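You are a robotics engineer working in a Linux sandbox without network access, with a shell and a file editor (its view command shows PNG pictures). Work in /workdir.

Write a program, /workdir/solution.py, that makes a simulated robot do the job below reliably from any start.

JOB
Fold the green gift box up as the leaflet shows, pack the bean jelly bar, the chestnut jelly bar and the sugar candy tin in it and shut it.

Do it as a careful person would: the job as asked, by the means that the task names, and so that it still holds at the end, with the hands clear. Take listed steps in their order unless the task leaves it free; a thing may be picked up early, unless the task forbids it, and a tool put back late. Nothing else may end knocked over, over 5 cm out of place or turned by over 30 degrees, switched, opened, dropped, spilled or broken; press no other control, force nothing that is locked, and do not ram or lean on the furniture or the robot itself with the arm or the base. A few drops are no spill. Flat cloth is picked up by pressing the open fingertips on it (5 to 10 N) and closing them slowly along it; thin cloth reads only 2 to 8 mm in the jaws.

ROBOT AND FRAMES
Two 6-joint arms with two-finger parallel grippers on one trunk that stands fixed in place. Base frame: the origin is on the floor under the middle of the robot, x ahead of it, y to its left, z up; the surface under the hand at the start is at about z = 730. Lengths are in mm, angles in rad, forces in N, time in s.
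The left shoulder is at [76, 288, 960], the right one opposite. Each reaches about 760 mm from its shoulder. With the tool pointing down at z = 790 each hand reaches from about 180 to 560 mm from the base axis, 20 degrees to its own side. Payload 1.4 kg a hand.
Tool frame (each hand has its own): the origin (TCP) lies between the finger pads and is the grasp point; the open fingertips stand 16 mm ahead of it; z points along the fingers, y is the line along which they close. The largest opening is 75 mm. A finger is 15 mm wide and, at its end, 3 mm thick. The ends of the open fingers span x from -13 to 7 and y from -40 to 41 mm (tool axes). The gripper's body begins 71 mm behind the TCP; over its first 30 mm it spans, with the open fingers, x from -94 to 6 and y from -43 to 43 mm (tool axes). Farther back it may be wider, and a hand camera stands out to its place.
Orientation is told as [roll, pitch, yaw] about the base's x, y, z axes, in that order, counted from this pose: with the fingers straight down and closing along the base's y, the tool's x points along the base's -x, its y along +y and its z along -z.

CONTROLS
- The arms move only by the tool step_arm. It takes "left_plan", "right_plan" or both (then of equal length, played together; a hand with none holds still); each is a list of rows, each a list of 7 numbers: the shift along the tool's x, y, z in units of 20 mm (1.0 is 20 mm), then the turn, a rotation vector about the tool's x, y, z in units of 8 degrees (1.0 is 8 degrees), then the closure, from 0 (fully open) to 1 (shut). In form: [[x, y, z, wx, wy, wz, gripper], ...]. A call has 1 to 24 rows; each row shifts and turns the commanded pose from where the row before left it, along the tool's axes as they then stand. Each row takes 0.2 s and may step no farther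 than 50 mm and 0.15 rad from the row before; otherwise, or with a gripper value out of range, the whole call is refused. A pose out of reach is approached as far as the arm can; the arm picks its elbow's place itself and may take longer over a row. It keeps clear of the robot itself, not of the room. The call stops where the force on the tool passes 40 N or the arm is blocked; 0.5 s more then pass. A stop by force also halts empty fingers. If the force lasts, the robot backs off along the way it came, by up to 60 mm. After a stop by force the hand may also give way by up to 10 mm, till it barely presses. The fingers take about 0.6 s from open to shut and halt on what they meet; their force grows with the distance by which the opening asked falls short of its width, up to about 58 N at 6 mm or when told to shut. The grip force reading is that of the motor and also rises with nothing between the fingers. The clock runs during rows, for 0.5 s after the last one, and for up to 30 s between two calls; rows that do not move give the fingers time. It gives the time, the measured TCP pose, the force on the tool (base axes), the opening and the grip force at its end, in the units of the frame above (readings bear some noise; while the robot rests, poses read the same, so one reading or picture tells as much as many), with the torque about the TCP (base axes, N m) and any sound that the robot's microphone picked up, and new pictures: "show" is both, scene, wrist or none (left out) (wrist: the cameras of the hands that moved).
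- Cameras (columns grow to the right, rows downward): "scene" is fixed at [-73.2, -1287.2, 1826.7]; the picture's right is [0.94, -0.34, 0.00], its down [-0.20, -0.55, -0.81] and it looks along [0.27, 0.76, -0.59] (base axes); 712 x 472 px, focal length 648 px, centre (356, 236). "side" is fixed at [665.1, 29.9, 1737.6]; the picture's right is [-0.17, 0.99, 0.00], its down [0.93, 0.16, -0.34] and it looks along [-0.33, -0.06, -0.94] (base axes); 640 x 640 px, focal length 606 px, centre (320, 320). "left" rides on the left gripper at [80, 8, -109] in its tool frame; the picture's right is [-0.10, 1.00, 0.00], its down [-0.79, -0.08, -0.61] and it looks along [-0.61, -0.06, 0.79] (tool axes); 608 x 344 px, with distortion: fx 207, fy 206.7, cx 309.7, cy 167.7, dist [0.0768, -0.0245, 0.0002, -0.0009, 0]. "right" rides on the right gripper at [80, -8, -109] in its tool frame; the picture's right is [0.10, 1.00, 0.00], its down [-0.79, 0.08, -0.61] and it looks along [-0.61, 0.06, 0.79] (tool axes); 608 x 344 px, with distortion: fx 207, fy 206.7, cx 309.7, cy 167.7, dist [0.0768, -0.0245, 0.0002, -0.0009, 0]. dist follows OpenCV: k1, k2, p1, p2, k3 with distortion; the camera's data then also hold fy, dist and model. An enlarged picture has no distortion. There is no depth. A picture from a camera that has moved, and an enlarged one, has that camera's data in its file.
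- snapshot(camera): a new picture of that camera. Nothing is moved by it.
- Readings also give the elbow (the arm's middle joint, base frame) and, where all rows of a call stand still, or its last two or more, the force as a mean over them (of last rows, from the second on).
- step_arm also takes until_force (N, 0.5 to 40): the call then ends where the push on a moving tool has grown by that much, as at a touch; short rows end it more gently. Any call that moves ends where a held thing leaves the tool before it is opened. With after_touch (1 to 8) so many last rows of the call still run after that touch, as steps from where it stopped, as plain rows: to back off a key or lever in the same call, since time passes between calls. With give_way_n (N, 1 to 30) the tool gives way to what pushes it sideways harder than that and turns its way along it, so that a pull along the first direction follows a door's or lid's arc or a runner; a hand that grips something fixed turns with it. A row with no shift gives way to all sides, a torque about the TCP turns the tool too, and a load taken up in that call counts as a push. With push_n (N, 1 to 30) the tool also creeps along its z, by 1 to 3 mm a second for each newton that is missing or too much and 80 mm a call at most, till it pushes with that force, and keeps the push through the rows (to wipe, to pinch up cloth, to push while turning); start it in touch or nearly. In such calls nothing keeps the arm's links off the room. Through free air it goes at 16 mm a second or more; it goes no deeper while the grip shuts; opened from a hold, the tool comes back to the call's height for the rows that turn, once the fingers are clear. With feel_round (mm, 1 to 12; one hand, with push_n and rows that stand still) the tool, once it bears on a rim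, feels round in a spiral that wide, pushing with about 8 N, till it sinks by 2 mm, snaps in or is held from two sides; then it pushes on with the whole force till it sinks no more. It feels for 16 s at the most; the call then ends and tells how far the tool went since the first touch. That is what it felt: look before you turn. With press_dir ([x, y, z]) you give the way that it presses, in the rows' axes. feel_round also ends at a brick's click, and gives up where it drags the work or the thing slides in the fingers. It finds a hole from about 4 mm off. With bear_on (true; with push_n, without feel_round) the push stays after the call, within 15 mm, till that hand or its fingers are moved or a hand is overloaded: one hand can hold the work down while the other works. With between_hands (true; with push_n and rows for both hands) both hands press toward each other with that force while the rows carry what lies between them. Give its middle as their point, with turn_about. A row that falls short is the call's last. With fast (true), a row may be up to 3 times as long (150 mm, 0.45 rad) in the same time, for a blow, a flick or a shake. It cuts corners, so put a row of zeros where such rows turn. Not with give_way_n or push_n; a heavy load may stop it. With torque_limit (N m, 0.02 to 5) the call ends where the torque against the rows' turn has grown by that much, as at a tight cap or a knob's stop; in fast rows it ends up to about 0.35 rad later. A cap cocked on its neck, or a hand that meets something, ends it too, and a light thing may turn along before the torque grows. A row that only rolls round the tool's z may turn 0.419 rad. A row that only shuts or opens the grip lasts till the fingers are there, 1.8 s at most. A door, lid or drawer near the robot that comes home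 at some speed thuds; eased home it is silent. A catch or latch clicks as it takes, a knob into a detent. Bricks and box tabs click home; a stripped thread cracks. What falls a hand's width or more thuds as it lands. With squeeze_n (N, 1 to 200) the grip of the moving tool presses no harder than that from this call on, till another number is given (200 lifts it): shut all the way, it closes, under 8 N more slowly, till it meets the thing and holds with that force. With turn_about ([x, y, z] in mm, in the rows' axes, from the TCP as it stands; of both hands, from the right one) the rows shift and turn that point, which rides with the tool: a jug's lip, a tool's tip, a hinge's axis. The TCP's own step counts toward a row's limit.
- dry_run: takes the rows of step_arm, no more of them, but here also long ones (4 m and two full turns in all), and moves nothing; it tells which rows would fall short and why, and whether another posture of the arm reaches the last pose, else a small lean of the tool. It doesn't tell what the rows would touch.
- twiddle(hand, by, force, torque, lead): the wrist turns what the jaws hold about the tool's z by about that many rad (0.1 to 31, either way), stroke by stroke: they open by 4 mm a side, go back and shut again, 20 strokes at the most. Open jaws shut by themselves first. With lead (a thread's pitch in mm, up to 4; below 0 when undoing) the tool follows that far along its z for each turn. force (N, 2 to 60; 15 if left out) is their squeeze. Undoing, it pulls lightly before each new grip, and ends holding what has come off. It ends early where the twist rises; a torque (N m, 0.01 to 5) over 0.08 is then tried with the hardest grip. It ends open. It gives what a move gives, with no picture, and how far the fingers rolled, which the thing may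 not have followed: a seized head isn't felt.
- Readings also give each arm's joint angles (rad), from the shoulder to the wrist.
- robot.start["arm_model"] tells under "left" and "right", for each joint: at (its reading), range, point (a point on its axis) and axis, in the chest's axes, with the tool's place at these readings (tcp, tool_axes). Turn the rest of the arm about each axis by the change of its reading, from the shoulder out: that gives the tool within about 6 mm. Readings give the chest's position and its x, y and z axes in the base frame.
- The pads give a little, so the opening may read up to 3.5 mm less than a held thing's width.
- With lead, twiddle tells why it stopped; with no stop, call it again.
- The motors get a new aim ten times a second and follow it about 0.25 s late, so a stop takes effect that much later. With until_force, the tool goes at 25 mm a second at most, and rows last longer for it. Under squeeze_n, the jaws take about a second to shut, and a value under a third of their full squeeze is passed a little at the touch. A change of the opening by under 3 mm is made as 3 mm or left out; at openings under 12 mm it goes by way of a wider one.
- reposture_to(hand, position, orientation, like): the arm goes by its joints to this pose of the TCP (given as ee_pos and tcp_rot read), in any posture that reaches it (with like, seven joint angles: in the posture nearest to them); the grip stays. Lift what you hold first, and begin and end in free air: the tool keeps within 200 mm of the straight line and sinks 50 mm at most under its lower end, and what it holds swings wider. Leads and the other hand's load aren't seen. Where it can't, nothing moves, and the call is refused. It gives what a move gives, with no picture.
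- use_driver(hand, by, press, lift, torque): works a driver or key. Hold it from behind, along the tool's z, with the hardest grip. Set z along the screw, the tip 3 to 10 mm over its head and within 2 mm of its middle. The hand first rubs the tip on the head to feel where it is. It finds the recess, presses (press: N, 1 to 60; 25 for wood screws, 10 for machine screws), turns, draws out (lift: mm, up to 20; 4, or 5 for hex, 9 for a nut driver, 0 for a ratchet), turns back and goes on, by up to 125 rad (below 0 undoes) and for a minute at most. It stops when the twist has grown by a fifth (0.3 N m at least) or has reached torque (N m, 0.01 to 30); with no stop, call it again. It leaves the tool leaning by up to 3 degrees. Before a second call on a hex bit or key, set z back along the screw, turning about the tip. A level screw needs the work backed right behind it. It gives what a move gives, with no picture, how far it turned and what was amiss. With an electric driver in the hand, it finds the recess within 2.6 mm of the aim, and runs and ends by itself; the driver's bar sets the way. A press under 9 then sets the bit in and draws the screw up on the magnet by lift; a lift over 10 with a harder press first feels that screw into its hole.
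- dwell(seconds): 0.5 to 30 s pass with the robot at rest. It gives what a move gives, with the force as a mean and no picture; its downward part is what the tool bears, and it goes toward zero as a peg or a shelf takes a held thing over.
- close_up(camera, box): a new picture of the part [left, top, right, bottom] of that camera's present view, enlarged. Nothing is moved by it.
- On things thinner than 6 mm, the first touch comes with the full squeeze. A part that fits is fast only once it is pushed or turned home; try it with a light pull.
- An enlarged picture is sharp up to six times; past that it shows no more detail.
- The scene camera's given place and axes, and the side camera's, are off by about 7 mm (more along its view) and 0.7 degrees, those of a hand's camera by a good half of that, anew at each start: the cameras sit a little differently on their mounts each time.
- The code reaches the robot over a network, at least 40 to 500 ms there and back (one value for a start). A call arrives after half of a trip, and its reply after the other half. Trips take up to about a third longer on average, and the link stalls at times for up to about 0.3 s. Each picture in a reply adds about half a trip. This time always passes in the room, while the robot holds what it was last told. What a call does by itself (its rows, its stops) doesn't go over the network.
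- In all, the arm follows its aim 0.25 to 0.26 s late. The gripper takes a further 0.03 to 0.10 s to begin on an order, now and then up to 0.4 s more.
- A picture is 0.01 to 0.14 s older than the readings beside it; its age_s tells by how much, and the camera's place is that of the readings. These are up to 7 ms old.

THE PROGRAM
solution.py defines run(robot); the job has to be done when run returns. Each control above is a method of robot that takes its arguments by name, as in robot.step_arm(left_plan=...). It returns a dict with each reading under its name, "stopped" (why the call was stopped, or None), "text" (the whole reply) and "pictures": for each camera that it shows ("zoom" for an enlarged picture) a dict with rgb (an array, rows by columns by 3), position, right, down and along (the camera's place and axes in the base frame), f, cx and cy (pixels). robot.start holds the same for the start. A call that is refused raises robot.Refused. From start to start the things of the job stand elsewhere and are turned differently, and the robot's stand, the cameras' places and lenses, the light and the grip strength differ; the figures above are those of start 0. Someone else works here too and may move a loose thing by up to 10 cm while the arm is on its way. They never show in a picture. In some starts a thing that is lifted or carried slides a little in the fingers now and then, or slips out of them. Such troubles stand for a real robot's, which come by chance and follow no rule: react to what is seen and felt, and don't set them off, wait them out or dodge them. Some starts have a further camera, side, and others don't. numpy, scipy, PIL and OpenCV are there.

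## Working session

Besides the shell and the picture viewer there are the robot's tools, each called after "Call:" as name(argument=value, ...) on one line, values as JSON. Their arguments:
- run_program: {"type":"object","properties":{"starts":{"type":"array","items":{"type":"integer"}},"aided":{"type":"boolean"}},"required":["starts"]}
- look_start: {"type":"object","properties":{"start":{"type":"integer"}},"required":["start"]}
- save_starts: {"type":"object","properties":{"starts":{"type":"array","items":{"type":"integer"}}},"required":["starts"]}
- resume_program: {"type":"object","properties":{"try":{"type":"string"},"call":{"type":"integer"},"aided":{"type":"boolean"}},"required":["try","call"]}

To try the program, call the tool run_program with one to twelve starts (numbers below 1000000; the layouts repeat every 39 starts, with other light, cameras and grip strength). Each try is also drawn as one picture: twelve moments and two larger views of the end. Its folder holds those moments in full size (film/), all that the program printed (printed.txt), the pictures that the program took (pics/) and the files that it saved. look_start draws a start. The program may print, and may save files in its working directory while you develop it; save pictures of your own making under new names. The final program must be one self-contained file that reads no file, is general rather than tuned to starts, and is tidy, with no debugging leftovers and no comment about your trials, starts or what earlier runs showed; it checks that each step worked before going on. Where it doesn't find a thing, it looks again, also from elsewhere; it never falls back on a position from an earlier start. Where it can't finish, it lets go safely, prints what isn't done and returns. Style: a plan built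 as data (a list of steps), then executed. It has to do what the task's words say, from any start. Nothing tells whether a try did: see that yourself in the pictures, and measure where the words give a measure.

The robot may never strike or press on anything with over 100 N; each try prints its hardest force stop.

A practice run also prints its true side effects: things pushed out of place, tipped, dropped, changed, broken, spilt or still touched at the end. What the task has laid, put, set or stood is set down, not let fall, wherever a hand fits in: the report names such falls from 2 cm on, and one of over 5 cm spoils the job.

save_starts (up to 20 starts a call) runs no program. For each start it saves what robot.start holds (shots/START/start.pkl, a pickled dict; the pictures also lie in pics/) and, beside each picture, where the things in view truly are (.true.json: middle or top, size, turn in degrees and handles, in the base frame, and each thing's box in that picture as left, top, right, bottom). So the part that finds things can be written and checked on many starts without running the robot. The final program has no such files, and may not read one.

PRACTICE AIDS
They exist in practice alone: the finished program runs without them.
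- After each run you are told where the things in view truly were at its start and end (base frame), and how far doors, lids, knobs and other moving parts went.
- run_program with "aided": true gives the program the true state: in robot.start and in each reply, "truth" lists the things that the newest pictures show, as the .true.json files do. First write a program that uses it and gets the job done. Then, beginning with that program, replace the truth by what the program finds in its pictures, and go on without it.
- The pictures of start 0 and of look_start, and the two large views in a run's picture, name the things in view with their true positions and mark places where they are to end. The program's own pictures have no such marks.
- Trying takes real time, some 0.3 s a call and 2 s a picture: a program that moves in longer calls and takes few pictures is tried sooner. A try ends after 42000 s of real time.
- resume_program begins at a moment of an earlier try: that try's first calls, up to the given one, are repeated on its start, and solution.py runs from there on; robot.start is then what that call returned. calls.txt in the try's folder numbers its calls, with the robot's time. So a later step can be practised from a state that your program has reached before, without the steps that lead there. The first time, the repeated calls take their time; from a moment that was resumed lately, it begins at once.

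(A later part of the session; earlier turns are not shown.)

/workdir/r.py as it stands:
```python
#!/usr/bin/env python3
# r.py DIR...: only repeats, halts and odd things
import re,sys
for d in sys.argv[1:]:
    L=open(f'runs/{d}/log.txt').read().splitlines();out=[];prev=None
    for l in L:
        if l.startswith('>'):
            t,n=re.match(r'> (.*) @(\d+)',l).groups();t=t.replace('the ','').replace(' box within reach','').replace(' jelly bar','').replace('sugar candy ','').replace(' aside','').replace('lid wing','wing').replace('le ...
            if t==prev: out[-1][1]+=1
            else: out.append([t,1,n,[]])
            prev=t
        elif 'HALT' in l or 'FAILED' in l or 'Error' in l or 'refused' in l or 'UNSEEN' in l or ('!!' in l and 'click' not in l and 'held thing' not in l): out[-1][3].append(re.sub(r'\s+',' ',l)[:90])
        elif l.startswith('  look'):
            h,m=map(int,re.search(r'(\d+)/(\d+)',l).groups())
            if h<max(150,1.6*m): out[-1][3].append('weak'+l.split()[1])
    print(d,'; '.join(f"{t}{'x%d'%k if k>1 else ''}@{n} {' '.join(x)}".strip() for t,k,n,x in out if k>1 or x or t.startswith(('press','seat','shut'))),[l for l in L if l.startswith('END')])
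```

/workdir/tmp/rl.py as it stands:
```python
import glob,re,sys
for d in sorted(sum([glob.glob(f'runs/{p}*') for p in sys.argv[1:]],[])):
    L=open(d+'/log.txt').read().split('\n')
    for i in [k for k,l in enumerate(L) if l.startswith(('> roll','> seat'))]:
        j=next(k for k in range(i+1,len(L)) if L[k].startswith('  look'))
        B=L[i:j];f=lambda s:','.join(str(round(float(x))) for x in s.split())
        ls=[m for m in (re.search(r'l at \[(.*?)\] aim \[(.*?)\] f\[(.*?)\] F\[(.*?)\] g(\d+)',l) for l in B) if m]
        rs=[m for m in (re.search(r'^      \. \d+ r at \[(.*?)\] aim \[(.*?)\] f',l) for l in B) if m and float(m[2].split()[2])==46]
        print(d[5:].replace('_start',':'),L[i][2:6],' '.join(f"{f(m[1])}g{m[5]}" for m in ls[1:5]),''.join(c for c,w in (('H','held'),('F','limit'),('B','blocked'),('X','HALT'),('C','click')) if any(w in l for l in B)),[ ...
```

Call:
run_program(starts=[27,66,172,177,158,164,166,206], aided=true)

```text
start 27: the program ran to its end; ended at 738 s after 334 calls; force stops 0; side effects: none; picture: runs/103_start27/film.png
truly, at the start (base frame, mm): green gift box middle [383.0, -83.0, 731.0], turned -83.0 degrees; bean jelly bar middle [546.0, 117.0, 739.0], turned -9.0 degrees; green gift box inside top [385.0, -83.0, 733.0], turned -83.0 degrees; chestnut jelly bar middle [325.0, 104.0, 739.0], turned -141.0 degrees; sugar candy tin middle [445.0, -276.0, 739.0], turned -30.0 degrees; green gift box right front ear middle [314.0, -194.0, 731.0], turned to -0.0 degrees (shut 90.0, open 0.0); green gift box right side middle [395.0, -184.0, 731.0], turned to 0.0 degrees (shut 90.0, open 0.0); green gift box front wall middle [304.0, -92.0, 731.0], turned to -0.0 degrees (shut 90.0, open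 0.0); green gift box wall top middle [280.0, -95.0, 731.0], turned to -0.0 degrees (shut 90.0, open 0.0); green gift box inner wall middle [257.0, -98.0, 731.0], turned to -0.0 degrees (shut 90.0, open 0.0); green gift box right back ear middle [473.0, -175.0, 731.0], turned to 0.0 degrees (shut 90.0, open 0.0); green gift box back wall middle [462.0, -73.0, 731.0], turned to -0.0 degrees (shut 90.0, open 0.0); green gift box left front ear middle [290.0, 9.0, 731.0], turned to -0.0 degrees (shut 90.0, open 0.0); green gift box left side middle [371.0, 19.0, 731.0], turned to 0.0 degrees (shut 90.0, open 0.0); green gift box left back ear middle [449.0, 28.0, 731.0], turned to 0.0 degrees (shut 90.0, open 0.0); green gift box right lid wing middle [549.0, -155.0, 731.0], turned to 0.0 degrees (shut 90.0, open 0.0)
truly, at the end (base frame, mm): green gift box middle [394.0, 70.0, 732.0], turned -166.0 degrees; bean jelly bar middle [510.0, 362.0, 739.0], turned 0.0 degrees; green gift box inside top [394.0, 69.0, 733.0], turned -166.0 degrees; chestnut jelly bar middle [327.0, 323.0, 739.0], turned 180.0 degrees; sugar candy tin middle [420.0, 331.0, 739.0], turned -27.0 degrees; green gift box wall top middle [380.0, 125.0, 772.0], turned to 91.5 degrees (shut 90.0, open 0.0); green gift box front wall middle [379.0, 128.0, 752.0], turned to 89.3 degrees (shut 90.0, open 0.0); green gift box inner wall middle [381.0, 121.0, 752.0], turned to 87.5 degrees (shut 90.0, open 0.0); green gift box right back ear middle [351.0, 3.0, 752.0], turned to 93.3 degrees (shut 90.0, open 0.0); green gift box left front ear middle [434.0, 138.0, 752.0], turned to 89.5 degrees (shut 90.0, open 0.0); green gift box right front ear middle [326.0, 111.0, 752.0], turned to 89.5 degrees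 (shut 90.0, open 0.0); green gift box left back ear middle [464.0, 31.0, 752.0], turned to 90.9 degrees (shut 90.0, open 0.0); green gift box back wall middle [414.0, -7.0, 732.0], turned to -0.0 degrees (shut 90.0, open 0.0); green gift box lid middle [432.0, -79.0, 732.0], turned to 0.0 degrees (shut 90.0, open 0.0); green gift box right side middle [315.0, 50.0, 752.0], turned to 89.3 degrees (shut 90.0, open 0.0); green gift box left side middle [473.0, 91.0, 752.0], turned to 89.4 degrees (shut 90.0, open 0.0)
truly, parts that move: green gift box right front ear turns from 90 (shut) to 0 (open) degrees: -0 at the start, -28 to 146.6 on the way, 89.5 at the end; green gift box right side turns from 90 (shut) to 0 (open) degrees: 0 at the start, -0.1 to 146.4 on the way, 89.3 at the end; green gift box front wall turns from 90 (shut) to 0 (open) degrees: -0 at the start, -0 to 90.6 on the way, 89.3 at the end; green gift box wall top turns from 90 (shut) to 0 (open) degrees: -0 at the start, -0 to 97.1 on the way, 91.5 at the end; green gift box inner wall turns from 90 (shut) to 0 (open) degrees: -0 at the start, -0 to 109.5 on the way, 87.5 at the end; green gift box right back ear turns from 90 (shut) to 0 (open) degrees: 0 at the start, -27.9 to 158.3 on the way, 93.3 at the end; green gift box back wall turns from 90 (shut) to 0 (open) degrees: -0 at the start, -0.5 to 14.5 on the way, -0 at the end; green gift box left front ear turns from 90 (shut) to 0 (open) degrees: -0 at the start, -18.9 to 149.5 on the way, 89.5 at the end

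start 66: the program ran to its end; ended at 729 s after 326 calls; force stops 0; side effects: none; picture: runs/103_start66/film.png
truly, at the start (base frame, mm): green gift box middle [383.0, -83.0, 731.0], turned -83.0 degrees; bean jelly bar middle [546.0, 117.0, 739.0], turned -9.0 degrees; green gift box inside top [385.0, -83.0, 733.0], turned -83.0 degrees; chestnut jelly bar middle [325.0, 104.0, 739.0], turned -141.0 degrees; sugar candy tin middle [445.0, -276.0, 739.0], turned -30.0 degrees; green gift box right front ear middle [314.0, -194.0, 731.0], turned to -0.0 degrees (shut 90.0, open 0.0); green gift box right side middle [395.0, -184.0, 731.0], turned to 0.0 degrees (shut 90.0, open 0.0); green gift box left side middle [371.0, 19.0, 731.0], turned to 0.0 degrees (shut 90.0, open 0.0); green gift box front wall middle [304.0, -92.0, 731.0], turned to -0.0 degrees (shut 90.0, open 0.0); green gift box wall top middle [280.0, -95.0, 731.0], turned to -0.0 degrees (shut 90.0, open 0.0); green gift box inner wall middle [257.0, -98.0, 731.0], turned to -0.0 degrees (shut 90.0, open 0.0); green gift box left back ear middle [449.0, 28.0, 731.0], turned to 0.0 degrees (shut 90.0, open 0.0); green gift box left front ear middle [290.0, 9.0, 731.0], turned to -0.0 degrees (shut 90.0, open 0.0); green gift box right back ear middle [473.0, -175.0, 731.0], turned to 0.0 degrees (shut 90.0, open 0.0); green gift box left lid wing middle [528.0, 27.0, 731.0], turned to 0.0 degrees (shut 90.0, open 0.0); green gift box back wall middle [462.0, -73.0, 731.0], turned to -0.0 degrees (shut 90.0, open 0.0)
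truly, at the end (base frame, mm): green gift box middle [392.0, 71.0, 731.0], turned -163.0 degrees; bean jelly bar middle [520.0, 354.0, 739.0], turned 0.0 degrees; green gift box inside top [393.0, 70.0, 733.0], turned -163.0 degrees; chestnut jelly bar middle [326.0, 323.0, 739.0], turned 179.0 degrees; sugar candy tin middle [422.0, 332.0, 739.0], turned -1.0 degrees; green gift box wall top middle [375.0, 125.0, 773.0], turned to 90.1 degrees (shut 90.0, open 0.0); green gift box front wall middle [374.0, 128.0, 752.0], turned to 89.3 degrees (shut 90.0, open 0.0); green gift box inner wall middle [376.0, 121.0, 752.0], turned to 88.9 degrees (shut 90.0, open 0.0); green gift box left front ear middle [429.0, 141.0, 752.0], turned to 89.5 degrees (shut 90.0, open 0.0); green gift box right back ear middle [353.0, 2.0, 752.0], turned to 92.6 degrees (shut 90.0, open 0.0); green gift box right front ear middle [322.0, 108.0, 752.0], turned to 89.5 degrees (shut 90.0, open 0.0); green gift box back wall middle [416.0, -5.0, 732.0], turned to 2.0 degrees (shut 90.0, open 0.0); green gift box left back ear middle [464.0, 37.0, 752.0], turned to 93.8 degrees (shut 90.0, open 0.0); green gift box lid middle [438.0, -76.0, 734.0], turned to -0.9 degrees (shut 90.0, open 0.0); green gift box left side middle [470.0, 96.0, 752.0], turned to 89.1 degrees (shut 90.0, open 0.0); green gift box right side middle [314.0, 47.0, 752.0], turned to 89.1 degrees (shut 90.0, open 0.0)
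truly, parts that move: green gift box right front ear turns from 90 (shut) to 0 (open) degrees: -0 at the start, -28.8 to 150.2 on the way, 89.5 at the end; green gift box right side turns from 90 (shut) to 0 (open) degrees: 0 at the start, 0 to 146.6 on the way, 89.1 at the end; green gift box left side turns from 90 (shut) to 0 (open) degrees: 0 at the start, 0 to 142.9 on the way, 89.1 at the end; green gift box front wall turns from 90 (shut) to 0 (open) degrees: -0 at the start, -0 to 90.4 on the way, 89.3 at the end; green gift box wall top turns from 90 (shut) to 0 (open) degrees: -0 at the start, -0 to 97 on the way, 90.1 at the end; green gift box inner wall turns from 90 (shut) to 0 (open) degrees: -0 at the start, -0 to 109 on the way, 88.9 at the end; green gift box left back ear turns from 90 (shut) to 0 (open) degrees: 0 at the start, -19.8 to 158.8 on the way, 93.8 at the end; green gift box left front ear turns from 90 (shut) to 0 (open) degrees: -0 at the start, -19.8 to 150 on the way, 89.5 at the end

start 172: the program ran to its end; ended at 857 s after 355 calls; force stops 0; side effects: none; picture: runs/103_start172/film.png
truly, at the start (base frame, mm): green gift box middle [322.0, 27.0, 731.0], turned -109.0 degrees; bean jelly bar middle [241.0, 302.0, 739.0], turned 149.0 degrees; green gift box inside top [324.0, 26.0, 733.0], turned -109.0 degrees; chestnut jelly bar middle [401.0, 359.0, 739.0], turned -170.0 degrees; sugar candy tin middle [350.0, -218.0, 739.0], turned 16.0 degrees; gift box leaflet middle [571.0, 367.0, 863.0], turned -95.0 degrees; green gift box right side middle [290.0, -70.0, 731.0], turned to 0.0 degrees (shut 90.0, open 0.0); green gift box right front ear middle [213.0, -44.0, 731.0], turned to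 -0.0 degrees (shut 90.0, open 0.0); green gift box right back ear middle [365.0, -95.0, 731.0], turned to 0.0 degrees (shut 90.0, open 0.0); green gift box front wall middle [247.0, 52.0, 731.0], turned to -0.0 degrees (shut 90.0, open 0.0); green gift box wall top middle [224.0, 60.0, 731.0], turned to -0.0 degrees (shut 90.0, open 0.0); green gift box inner wall middle [202.0, 67.0, 731.0], turned to 0.0 degrees (shut 90.0, open 0.0); green gift box back wall middle [398.0, 1.0, 731.0], turned to -0.0 degrees (shut 90.0, open 0.0); green gift box left side middle [355.0, 123.0, 731.0], turned to 0.0 degrees (shut 90.0, open 0.0); green gift box left front ear middle [278.0, 149.0, 731.0], turned to -0.0 degrees (shut 90.0, open 0.0); green gift box right lid wing middle [442.0, -111.0, 731.0], turned to 0.0 degrees (shut 90.0, open 0.0)
truly, at the end (base frame, mm): green gift box middle [403.0, -48.0, 732.0], turned -162.0 degrees; bean jelly bar middle [314.0, 292.0, 739.0], turned 180.0 degrees; green gift box inside top [404.0, -50.0, 733.0], turned -162.0 degrees; chestnut jelly bar middle [401.0, 359.0, 739.0], turned -170.0 degrees; sugar candy tin middle [304.0, 362.0, 739.0], turned 15.0 degrees; green gift box wall top middle [386.0, 5.0, 772.0], turned to 94.0 degrees (shut 90.0, open 0.0); green gift box front wall middle [385.0, 8.0, 752.0], turned to 89.3 degrees (shut 90.0, open 0.0); green gift box inner wall middle [387.0, 2.0, 752.0], turned to 85.0 degrees (shut 90.0, open 0.0); green gift box right back ear middle [365.0, -118.0, 752.0], turned to 93.6 degrees (shut 90.0, open 0.0); green gift box left front ear middle [439.0, 22.0, 752.0], turned to 89.5 degrees (shut 90.0, open 0.0); green gift box left back ear middle [476.0, -82.0, 752.0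], turned to 93.1 degrees (shut 90.0, open 0.0); green gift box right front ear middle [333.0, -12.0, 752.0], turned to 89.5 degrees (shut 90.0, open 0.0); green gift box back wall middle [428.0, -124.0, 732.0], turned to -0.0 degrees (shut 90.0, open 0.0); green gift box lid middle [451.0, -195.0, 732.0], turned to 0.0 degrees (shut 90.0, open 0.0); green gift box right side middle [326.0, -73.0, 752.0], turned to 89.7 degrees (shut 90.0, open 0.0); green gift box left side middle [481.0, -23.0, 752.0], turned to 89.7 degrees (shut 90.0, open 0.0)
truly, parts that move: green gift box right side turns from 90 (shut) to 0 (open) degrees: 0 at the start, -0.1 to 143.6 on the way, 89.7 at the end; green gift box right front ear turns from 90 (shut) to 0 (open) degrees: -0 at the start, -21.8 to 142.8 on the way, 89.5 at the end; green gift box right back ear turns from 90 (shut) to 0 (open) degrees: 0 at the start, -21.7 to 158.6 on the way, 93.6 at the end; green gift box front wall turns from 90 (shut) to 0 (open) degrees: -0 at the start, -0 to 89.9 on the way, 89.3 at the end; green gift box wall top turns from 90 (shut) to 0 (open) degrees: -0 at the start, -0 to 97.2 on the way, 94 at the end; green gift box inner wall turns from 90 (shut) to 0 (open) degrees: 0 at the start, 0 to 109.3 on the way, 85 at the end; green gift box back wall turns from 90 (shut) to 0 (open) degrees: -0 at the start, -0.6 to 11.7 on the way, -0 at the end; green gift box left side turns from 90 (shut) to 0 (open) degrees: 0 at the start, 0 to 138.3 on the way, 89.7 at the end

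start 177: the program ran to its end; ended at 804 s after 327 calls; force stops 0; side effects: none; picture: runs/103_start177/film.png
truly, at the start (base frame, mm): green gift box middle [399.0, -13.0, 731.0], turned -107.0 degrees; bean jelly bar middle [371.0, 216.0, 739.0], turned 82.0 degrees; green gift box inside top [400.0, -13.0, 733.0], turned -107.0 degrees; chestnut jelly bar middle [456.0, 165.0, 739.0], turned 92.0 degrees; sugar candy tin middle [224.0, -105.0, 739.0], turned -75.0 degrees; green gift box left front ear middle [351.0, 109.0, 731.0], turned to -0.0 degrees (shut 90.0, open 0.0); green gift box right front ear middle [291.0, -86.0, 731.0], turned to -0.0 degrees (shut 90.0, open 0.0); green gift box left side middle [429.0, 85.0, 731.0], turned to 0.0 degrees (shut 90.0, open 0.0); green gift box wall top middle [300.0, 18.0, 731.0], turned to -0.0 degrees (shut 90.0, open 0.0); green gift box inner wall middle [277.0, 25.0, 731.0], turned to 0.0 degrees (shut 90.0, open 0.0); green gift box front wall middle [322.0, 11.0, 731.0], turned to -0.0 degrees (shut 90.0, open 0.0); green gift box right side middle [368.0, -110.0, 731.0], turned to 0.0 degrees (shut 90.0, open 0.0); green gift box left back ear middle [504.0, 61.0, 731.0], turned to 0.0 degrees (shut 90.0, open 0.0); green gift box right back ear middle [444.0, -134.0, 731.0], turned to 0.0 degrees (shut 90.0, open 0.0); green gift box back wall middle [475.0, -36.0, 731.0], turned to -0.0 degrees (shut 90.0, open 0.0); gift box leaflet middle [632.0, 306.0, 863.0], turned -91.0 degrees
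truly, at the end (base frame, mm): green gift box middle [383.0, -47.0, 731.0], turned -162.0 degrees; bean jelly bar middle [320.0, 299.0, 739.0], turned 0.0 degrees; green gift box inside top [384.0, -48.0, 733.0], turned -162.0 degrees; chestnut jelly bar middle [434.0, 306.0, 739.0], turned 180.0 degrees; sugar candy tin middle [304.0, 369.0, 739.0], turned -128.0 degrees; green gift box wall top middle [366.0, 7.0, 773.0], turned to 83.8 degrees (shut 90.0, open 0.0); green gift box front wall middle [365.0, 10.0, 752.0], turned to 89.3 degrees (shut 90.0, open 0.0); green gift box inner wall middle [367.0, 3.0, 753.0], turned to 95.2 degrees (shut 90.0, open 0.0); green gift box right back ear middle [344.0, -117.0, 752.0], turned to 93.0 degrees (shut 90.0, open 0.0); green gift box left front ear middle [420.0, 23.0, 752.0], turned to 89.5 degrees (shut 90.0, open 0.0); green gift box left back ear middle [456.0, -81.0, 752.0], turned to 92.9 degrees (shut 90.0, open 0.0); green gift box right front ear middle [313.0, -11.0, 752.0], turned to 89.5 degrees (shut 90.0, open 0.0); green gift box back wall middle [407.0, -123.0, 731.0], turned to -0.0 degrees (shut 90.0, open 0.0); green gift box right side middle [305.0, -72.0, 752.0], turned to 88.8 degrees (shut 90.0, open 0.0); green gift box lid middle [430.0, -194.0, 731.0], turned to 0.0 degrees (shut 90.0, open 0.0); green gift box left side middle [461.0, -22.0, 752.0], turned to 88.8 degrees (shut 90.0, open 0.0)
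truly, parts that move: green gift box left front ear turns from 90 (shut) to 0 (open) degrees: -0 at the start, -13.6 to 149.3 on the way, 89.5 at the end; green gift box right front ear turns from 90 (shut) to 0 (open) degrees: -0 at the start, -21.3 to 148.2 on the way, 89.5 at the end; green gift box left side turns from 90 (shut) to 0 (open) degrees: 0 at the start, 0 to 140.8 on the way, 88.8 at the end; green gift box wall top turns from 90 (shut) to 0 (open) degrees: -0 at the start, -0 to 96.7 on the way, 83.8 at the end; green gift box inner wall turns from 90 (shut) to 0 (open) degrees: 0 at the start, 0 to 109.5 on the way, 95.2 at the end; green gift box front wall turns from 90 (shut) to 0 (open) degrees: -0 at the start, -0 to 90.6 on the way, 89.3 at the end; green gift box right side turns from 90 (shut) to 0 (open) degrees: 0 at the start, -0.1 to 143.5 on the way, 88.8 at the end; green gift box left back ear turns from 90 (shut) to 0 (open) degrees: 0 at the start, -13.6 to 157.2 on the way, 92.9 at the end

start 158: the program ran to its end; ended at 640 s after 299 calls; force stops 0; side effects: none; picture: runs/103_start158/film.png
truly, at the start (base frame, mm): green gift box middle [261.0, 85.0, 731.0], turned -112.0 degrees; bean jelly bar middle [236.0, 272.0, 739.0], turned -22.0 degrees; green gift box inside top [263.0, 85.0, 733.0], turned -112.0 degrees; chestnut jelly bar middle [360.0, 344.0, 739.0], turned 177.0 degrees; sugar candy tin middle [241.0, -150.0, 739.0], turned -16.0 degrees; green gift box right side middle [222.0, -9.0, 731.0], turned to 0.0 degrees (shut 90.0, open 0.0); green gift box right back ear middle [296.0, -39.0, 731.0], turned to 0.0 degrees (shut 90.0, open 0.0); green gift box back wall middle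 [335.0, 55.0, 731.0], turned to -0.0 degrees (shut 90.0, open 0.0); green gift box right front ear middle [147.0, 22.0, 731.0], turned to -0.0 degrees (shut 90.0, open 0.0); green gift box right lid wing middle [371.0, -59.0, 731.0], turned to 0.0 degrees (shut 90.0, open 0.0); green gift box front wall middle [187.0, 116.0, 731.0], turned to -0.0 degrees (shut 90.0, open 0.0); green gift box lid middle [404.0, 27.0, 731.0], turned to -0.0 degrees (shut 90.0, open 0.0); green gift box wall top middle [165.0, 125.0, 731.0], turned to -0.0 degrees (shut 90.0, open 0.0); green gift box inner wall middle [144.0, 134.0, 731.0], turned to -0.0 degrees (shut 90.0, open 0.0); green gift box left side middle [300.0, 180.0, 731.0], turned to 0.0 degrees (shut 90.0, open 0.0); green gift box left front ear middle [225.0, 210.0, 731.0], turned to -0.0 degrees (shut 90.0, open 0.0)
truly, at the end (base frame, mm): green gift box middle [386.0, -11.0, 732.0], turned -166.0 degrees; bean jelly bar middle [299.0, 418.0, 739.0], turned -1.0 degrees; green gift box inside top [386.0, -13.0, 733.0], turned -166.0 degrees; chestnut jelly bar middle [360.0, 344.0, 739.0], turned 177.0 degrees; sugar candy tin middle [308.0, 269.0, 739.0], turned -74.0 degrees; green gift box wall top middle [372.0, 43.0, 772.0], turned to 94.2 degrees (shut 90.0, open 0.0); green gift box front wall middle [371.0, 46.0, 752.0], turned to 89.3 degrees (shut 90.0, open 0.0); green gift box inner wall middle [373.0, 39.0, 752.0], turned to 84.7 degrees (shut 90.0, open 0.0); green gift box right back ear middle [343.0, -80.0, 752.0], turned to 89.8 degrees (shut 90.0, open 0.0); green gift box left front ear middle [426.0, 57.0, 752.0], turned to 89.5 degrees (shut 90.0, open 0.0); green gift box right front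 ear middle [318.0, 29.0, 752.0], turned to 89.5 degrees (shut 90.0, open 0.0); green gift box left back ear middle [456.0, -52.0, 752.0], turned to 88.2 degrees (shut 90.0, open 0.0); green gift box back wall middle [405.0, -89.0, 732.0], turned to -0.0 degrees (shut 90.0, open 0.0); green gift box lid middle [423.0, -161.0, 732.0], turned to 0.0 degrees (shut 90.0, open 0.0); green gift box right side middle [306.0, -31.0, 752.0], turned to 89.8 degrees (shut 90.0, open 0.0); green gift box left side middle [465.0, 9.0, 752.0], turned to 89.8 degrees (shut 90.0, open 0.0)
truly, parts that move: green gift box right side turns from 90 (shut) to 0 (open) degrees: 0 at the start, 0 to 144 on the way, 89.8 at the end; green gift box right back ear turns from 90 (shut) to 0 (open) degrees: 0 at the start, -22.6 to 152.7 on the way, 89.8 at the end; green gift box back wall turns from 90 (shut) to 0 (open) degrees: -0 at the start, -0.5 to 11.9 on the way, -0 at the end; green gift box right front ear turns from 90 (shut) to 0 (open) degrees: -0 at the start, -22.7 to 146.9 on the way, 89.5 at the end; green gift box right lid wing turns from 90 (shut) to 0 (open) degrees: 0 at the start, 0 to 21.7 on the way, 8.5 at the end; green gift box front wall turns from 90 (shut) to 0 (open) degrees: -0 at the start, -0 to 89.9 on the way, 89.3 at the end; green gift box lid turns from 90 (shut) to 0 (open) degrees: -0 at the start, -0.2 to 0.6 on the way, 0 at the end; green gift box wall top turns from 90 (shut) to 0 (open) degrees: -0 at the start, -0.1 to 97.1 on the way, 94.2 at the end

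start 164: the program ran to its end; ended at 725 s after 360 calls; force stops 0; side effects: none; picture: runs/103_start164/film.png
truly, at the start (base frame, mm): green gift box middle [349.0, -50.0, 731.0], turned -79.0 degrees; bean jelly bar middle [276.0, 191.0, 739.0], turned -135.0 degrees; green gift box inside top [350.0, -50.0, 733.0], turned -79.0 degrees; chestnut jelly bar middle [374.0, 272.0, 739.0], turned -136.0 degrees; sugar candy tin middle [343.0, -250.0, 739.0], turned 29.0 degrees; green gift box front wall middle [270.0, -65.0, 731.0], turned to -0.0 degrees (shut 90.0, open 0.0); green gift box right side middle [368.0, -150.0, 731.0], turned to 0.0 degrees (shut 90.0, open 0.0); green gift box right front ear middle [288.0, -165.0, 731.0], turned to -0.0 degrees (shut 90.0, open 0.0); green gift box wall top middle [247.0, -70.0, 731.0], turned to -0.0 degrees (shut 90.0, open 0.0); green gift box inner wall middle [224.0, -74.0, 731.0], turned to 0.0 degrees (shut 90.0, open 0.0); green gift box back wall middle [427.0, -35.0, 731.0], turned to -0.0 degrees (shut 90.0, open 0.0); green gift box right back ear middle [446.0, -135.0, 731.0], turned to 0.0 degrees (shut 90.0, open 0.0); green gift box left side middle [329.0, 50.0, 731.0], turned to 0.0 degrees (shut 90.0, open 0.0); green gift box left front ear middle [249.0, 35.0, 731.0], turned to -0.0 degrees (shut 90.0, open 0.0); green gift box left back ear middle [407.0, 65.0, 731.0], turned to 0.0 degrees (shut 90.0, open 0.0); green gift box lid middle [500.0, -20.0, 731.0], turned to -0.0 degrees (shut 90.0, open 0.0)
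truly, at the end (base frame, mm): green gift box middle [394.0, -42.0, 732.0], turned -161.0 degrees; bean jelly bar middle [296.0, 320.0, 739.0], turned -180.0 degrees; green gift box inside top [395.0, -44.0, 733.0], turned -161.0 degrees; chestnut jelly bar middle [408.0, 321.0, 739.0], turned -180.0 degrees; sugar candy tin middle [463.0, 385.0, 739.0], turned 32.0 degrees; green gift box wall top middle [376.0, 11.0, 773.0], turned to 84.3 degrees (shut 90.0, open 0.0); green gift box front wall middle [375.0, 14.0, 752.0], turned to 89.3 degrees (shut 90.0, open 0.0); green gift box inner wall middle [377.0, 7.0, 753.0], turned to 94.6 degrees (shut 90.0, open 0.0); green gift box right back ear middle [357.0, -113.0, 752.0], turned to 93.3 degrees (shut 90.0, open 0.0); green gift box left front ear middle [429.0, 29.0, 752.0], turned to 89.5 degrees (shut 90.0, open 0.0); green gift box left back ear middle [468.0, -75.0, 752.0], turned to 91.3 degrees (shut 90.0, open 0.0); green gift box right front ear middle [323.0, -8.0, 752.0], turned to 89.5 degrees (shut 90.0, open 0.0); green gift box back wall middle [420.0, -118.0, 732.0], turned to -0.0 degrees (shut 90.0, open 0.0); green gift box right side middle [317.0, -69.0, 752.0], turned to 88.8 degrees (shut 90.0, open 0.0); green gift box lid middle [445.0, -188.0, 732.0], turned to 0.1 degrees (shut 90.0, open 0.0); green gift box left side middle [472.0, -15.0, 752.0], turned to 88.8 degrees (shut 90.0, open 0.0)
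truly, parts that move: green gift box front wall turns from 90 (shut) to 0 (open) degrees: -0 at the start, -0 to 90.6 on the way, 89.3 at the end; green gift box right side turns from 90 (shut) to 0 (open) degrees: 0 at the start, -0.1 to 142.4 on the way, 88.8 at the end; green gift box right front ear turns from 90 (shut) to 0 (open) degrees: -0 at the start, -18.4 to 146.7 on the way, 89.5 at the end; green gift box wall top turns from 90 (shut) to 0 (open) degrees: -0 at the start, -0 to 96.8 on the way, 84.3 at the end; green gift box inner wall turns from 90 (shut) to 0 (open) degrees: 0 at the start, 0 to 108.4 on the way, 94.6 at the end; green gift box back wall turns from 90 (shut) to 0 (open) degrees: -0 at the start, -0.6 to 12.1 on the way, -0 at the end; green gift box right back ear turns from 90 (shut) to 0 (open) degrees: 0 at the start, -18.4 to 158.7 on the way, 93.3 at the end; green gift box left side turns from 90 (shut) to 0 (open) degrees: 0 at the start, 0 to 140 on the way, 88.8 at the end

start 166: the program ran to its end; ended at 789 s after 392 calls; force stops 0; side effects: none; picture: runs/103_start166/film.png
truly, at the start (base frame, mm): green gift box middle [486.0, 63.0, 731.0], turned 83.0 degrees; bean jelly bar middle [499.0, 284.0, 739.0], turned -82.0 degrees; green gift box inside top [484.0, 64.0, 733.0], turned 83.0 degrees; chestnut jelly bar middle [592.0, 258.0, 739.0], turned 74.0 degrees; sugar candy tin middle [509.0, -166.0, 739.0], turned 121.0 degrees; green gift box right lid wing middle [342.0, 174.0, 731.0], turned to 0.0 degrees (shut 90.0, open 0.0); green gift box right back ear middle [420.0, 174.0, 731.0], turned to 0.0 degrees (shut 90.0, open 0.0); green gift box left lid wing middle [319.0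, -9.0, 731.0], turned to 0.0 degrees (shut 90.0, open 0.0); green gift box lid middle [333.0, 82.0, 731.0], turned to -0.0 degrees (shut 90.0, open 0.0); green gift box right side middle [498.0, 165.0, 731.0], turned to -0.0 degrees (shut 90.0, open 0.0); green gift box back wall middle [407.0, 73.0, 731.0], turned to -0.0 degrees (shut 90.0, open 0.0); green gift box lid flap middle [263.0, 91.0, 731.0], turned to -0.0 degrees (shut 90.0, open 0.0); green gift box left back ear middle [395.0, -28.0, 731.0], turned to 0.0 degrees (shut 90.0, open 0.0); green gift box right front ear middle [579.0, 155.0, 731.0], turned to -0.0 degrees (shut 90.0, open 0.0); green gift box left side middle [474.0, -38.0, 731.0], turned to 0.0 degrees (shut 90.0, open 0.0); green gift box front wall middle [565.0, 54.0, 731.0], turned to -0.0 degrees (shut 90.0, open 0.0)
truly, at the end (base frame, mm): green gift box middle [415.0, 73.0, 732.0], turned -169.0 degrees; bean jelly bar middle [496.0, 363.0, 739.0], turned 0.0 degrees; green gift box inside top [416.0, 71.0, 733.0], turned -169.0 degrees; chestnut jelly bar middle [478.0, 448.0, 739.0], turned 0.0 degrees; sugar candy tin middle [381.0, 323.0, 739.0], turned 164.0 degrees; green gift box wall top middle [404.0, 128.0, 773.0], turned to 88.1 degrees (shut 90.0, open 0.0); green gift box front wall middle [403.0, 131.0, 752.0], turned to 89.3 degrees (shut 90.0, open 0.0); green gift box inner wall middle [405.0, 124.0, 753.0], turned to 90.9 degrees (shut 90.0, open 0.0); green gift box right front ear middle [349.0, 117.0, 752.0], turned to 89.5 degrees (shut 90.0, open 0.0); green gift box right back ear middle [369.0, 8.0, 752.0], turned to 93.1 degrees (shut 90.0, open 0.0); green gift box left front ear middle [459.0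, 139.0, 752.0], turned to 89.5 degrees (shut 90.0, open 0.0); green gift box left back ear middle [484.0, 29.0, 752.0], turned to 86.8 degrees (shut 90.0, open 0.0); green gift box back wall middle [431.0, -5.0, 732.0], turned to 0.0 degrees (shut 90.0, open 0.0); green gift box lid middle [446.0, -78.0, 732.0], turned to -0.0 degrees (shut 90.0, open 0.0); green gift box right side middle [335.0, 57.0, 752.0], turned to 89.0 degrees (shut 90.0, open 0.0); green gift box left side middle [495.0, 89.0, 752.0], turned to 89.0 degrees (shut 90.0, open 0.0)
truly, parts that move: green gift box right lid wing turns from 90 (shut) to 0 (open) degrees: 0 at the start, 0 to 0.1 on the way, 0.1 at the end; green gift box right back ear turns from 90 (shut) to 0 (open) degrees: 0 at the start, -19.1 to 158.1 on the way, 93.1 at the end; green gift box left lid wing turns from 90 (shut) to 0 (open) degrees: 0 at the start, 0 to 1.4 on the way, 1.4 at the end; green gift box lid turns from 90 (shut) to 0 (open) degrees: -0 at the start, -0.1 to 0.3 on the way, -0 at the end; green gift box right side turns from 90 (shut) to 0 (open) degrees: -0 at the start, -0.9 to 142.7 on the way, 89 at the end; green gift box back wall turns from 90 (shut) to 0 (open) degrees: -0 at the start, -0.5 to 11.7 on the way, 0 at the end; green gift box lid flap turns from 90 (shut) to 0 (open) degrees: -0 at the start, -0 to -0 on the way, 0 at the end; green gift box left back ear turns from 90 (shut) to 0 (open) degrees: 0 at the start, -16.8 to 148.1 on the way, 86.8 at the end

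start 206: the program ran to its end; ended at 871 s after 371 calls; force stops 0; side effects: none; picture: runs/103_start206/film.png
truly, at the start (base frame, mm): green gift box middle [312.0, -97.0, 731.0], turned -72.0 degrees; bean jelly bar middle [414.0, 217.0, 739.0], turned -109.0 degrees; green gift box inside top [314.0, -96.0, 733.0], turned -72.0 degrees; chestnut jelly bar middle [215.0, 101.0, 739.0], turned -168.0 degrees; sugar candy tin middle [247.0, -330.0, 739.0], turned -138.0 degrees; green gift box right side middle [343.0, -194.0, 731.0], turned to 0.0 degrees (shut 90.0, open 0.0); green gift box left side middle [281.0, 1.0, 731.0], turned to 0.0 degrees (shut 90.0, open 0.0); green gift box right front ear middle [266.0, -219.0, 731.0], turned to -0.0 degrees (shut 90.0, open 0.0); green gift box left back ear middle [356.0, 25.0, 731.0], turned to 0.0 degrees (shut 90.0, open 0.0); green gift box left front ear middle [203.0, -24.0, 731.0], turned to -0.0 degrees (shut 90.0, open 0.0); green gift box right back ear middle [419.0, -169.0, 731.0], turned to 0.0 degrees (shut 90.0, open 0.0); green gift box front wall middle [236.0, -121.0, 731.0], turned to -0.0 degrees (shut 90.0, open 0.0); green gift box left lid wing middle [433.0, 39.0, 731.0], turned to 0.0 degrees (shut 90.0, open 0.0); green gift box wall top middle [213.0, -128.0, 731.0], turned to -0.0 degrees (shut 90.0, open 0.0); green gift box back wall middle [388.0, -72.0, 731.0], turned to -0.0 degrees (shut 90.0, open 0.0); green gift box right lid wing middle [490.0, -136.0, 731.0], turned to 0.0 degrees (shut 90.0, open 0.0)
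truly, at the end (base frame, mm): green gift box middle [348.0, 81.0, 732.0], turned -159.0 degrees; bean jelly bar middle [370.0, 349.0, 739.0], turned -180.0 degrees; green gift box inside top [349.0, 80.0, 733.0], turned -159.0 degrees; chestnut jelly bar middle [286.0, 315.0, 739.0], turned 151.0 degrees; sugar candy tin middle [289.0, 389.0, 739.0], turned 159.0 degrees; green gift box wall top middle [329.0, 134.0, 773.0], turned to 87.6 degrees (shut 90.0, open 0.0); green gift box front wall middle [327.0, 137.0, 752.0], turned to 89.3 degrees (shut 90.0, open 0.0); green gift box inner wall middle [330.0, 130.0, 753.0], turned to 91.4 degrees (shut 90.0, open 0.0); green gift box left front ear middle [381.0, 153.0, 752.0], turned to 89.5 degrees (shut 90.0, open 0.0); green gift box right back ear middle [314.0, 5.0, 752.0], turned to 81.6 degrees (shut 90.0, open 0.0); green gift box right front ear middle [276.0, 114.0, 752.0], turned to 89.5 degrees (shut 90.0, open 0.0); green gift box back wall middle [376.0, 7.0, 732.0], turned to -0.0 degrees (shut 90.0, open 0.0); green gift box left back ear middle [422.0, 51.0, 752.0], turned to 93.5 degrees (shut 90.0, open 0.0); green gift box lid middle [403.0, -63.0, 731.0], turned to 0.0 degrees (shut 90.0, open 0.0); green gift box left side middle [425.0, 110.0, 752.0], turned to 88.9 degrees (shut 90.0, open 0.0); green gift box right side middle [272.0, 53.0, 752.0], turned to 89.6 degrees (shut 90.0, open 0.0)
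truly, parts that move: green gift box right side turns from 90 (shut) to 0 (open) degrees: 0 at the start, 0 to 146.8 on the way, 89.6 at the end; green gift box left side turns from 90 (shut) to 0 (open) degrees: 0 at the start, -0.1 to 139.8 on the way, 88.9 at the end; green gift box right front ear turns from 90 (shut) to 0 (open) degrees: -0 at the start, -29.7 to 145 on the way, 89.5 at the end; green gift box left back ear turns from 90 (shut) to 0 (open) degrees: 0 at the start, -11.6 to 158.5 on the way, 93.5 at the end; green gift box left front ear turns from 90 (shut) to 0 (open) degrees: -0 at the start, -11.6 to 148.5 on the way, 89.5 at the end; green gift box right back ear turns from 90 (shut) to 0 (open) degrees: 0 at the start, -29.7 to 155.8 on the way, 81.6 at the end; green gift box front wall turns from 90 (shut) to 0 (open) degrees: -0 at the start, -1 to 90.6 on the way, 89.3 at the end; green gift box left lid wing turns from 90 (shut) to 0 (open) degrees: 0 at the start, 0 to 1.4 on the way, 1.4 at the end
```

```bash
cd /workdir && python3 tmp/rl.py 103 | cut -c1-170; ./r.py $(ls runs | grep ^103) | cut -c1-260
```

```text
103:158 roll -29,44,40g40 -52,44,68g29 -38,45,8g25 -51,44,9g9 C ['41'] [391.  -8.] -75 FW90 WT50(94)
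103:164 roll -27,47,36g41 -51,47,67g28 -37,46,10g23 -49,46,11g9 HC ['40'] [394. -48.] -71 FW90 WT50(84)
103:166 roll -26,43,38g41 -49,42,67g27 -38,42,7g25 -50,45,9g9 HC ['41'] [423.  72.] -78 FW90 WT49(88)
103:172 roll -29,47,39g40 -52,47,67g27 -37,46,9g24 -49,46,10g9 HC ['41', '42'] [393. -47.] -72 FW91 WT49(94)
103:177 roll -27,46,39g41 -53,45,68g28 -36,46,9g23 -51,44,10g9 HC ['42', '41'] [383. -45.] -72 FW89 WT49(84)
103:206 roll -28,46,39g41 -51,44,67g27 -37,46,9g24 -48,45,10g9 C ['45', '45'] [350.  80.] -70 FW89 WT49(88)
103:27 roll -28,44,36g40 -51,44,66g28 -38,45,8g24 -51,45,9g9 HC ['45', '45'] [397.  73.] -76 FW88 WT46(92)
103:66 roll -27,45,34g41 -49,44,66g28 -37,45,9g25 -50,44,9g9 C ['45'] [396.  75.] -73 FW89 WT50(90)
103_start158 set tinx2@37; layx2@60 ['END @244 t637']
103_start164 set bean@26  HALT 32 the bean jelly bar is not where it was; set tinx2@60; layx3@84; loosen Lsidex2@111 ['END @295 t724']
103_start166 set chestnutx2@37  HALT 60 the chestnut jelly bar is not where it was; set tinx2@77; layx7@100 ['END @321 t787']
103_start172 set beanx2@26  HALT 32 the bean jelly bar is not in the jaws  HALT 39 the bean jelly bar is not where it was; set tinx2@57; layx2@80; loosen Lsidex2@98 ['END @285 t853']
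103_start177 set tinx2@47; layx2@70; loosen Lsidex2@88 ['END @268 t800']
103_start206 set tinx2@47; layx7@71 ['END @305 t866']
103_start27 set tinx2@47; layx3@71 ['END @276 t735']
103_start66 set tinx2@47; layx3@73 ['END @269 t726']
```

```bash
cd /workdir && ls && wc -l src/*.py && diff -r src tmp/src_102 && echo same
```

```text
__pycache__
dev
l.sh
m.sh
mk.sh
mont.py
pics
q.py
r.py
rs.sh
runs
s.py
sh.py
shots
solution.py
src
start0
sw.py
tmp
topview.py
v.sh
w.sh
z.sh
   106 src/a_geom.py
   146 src/b_arm.py
   113 src/c_blank.py
   321 src/d_vision.py
   127 src/e_scene.py
   220 src/f_rig.py
   213 src/g_bench.py
   192 src/h_pack.py
   355 src/i_fold.py
   131 src/j_plan.py
  1924 total
same
```

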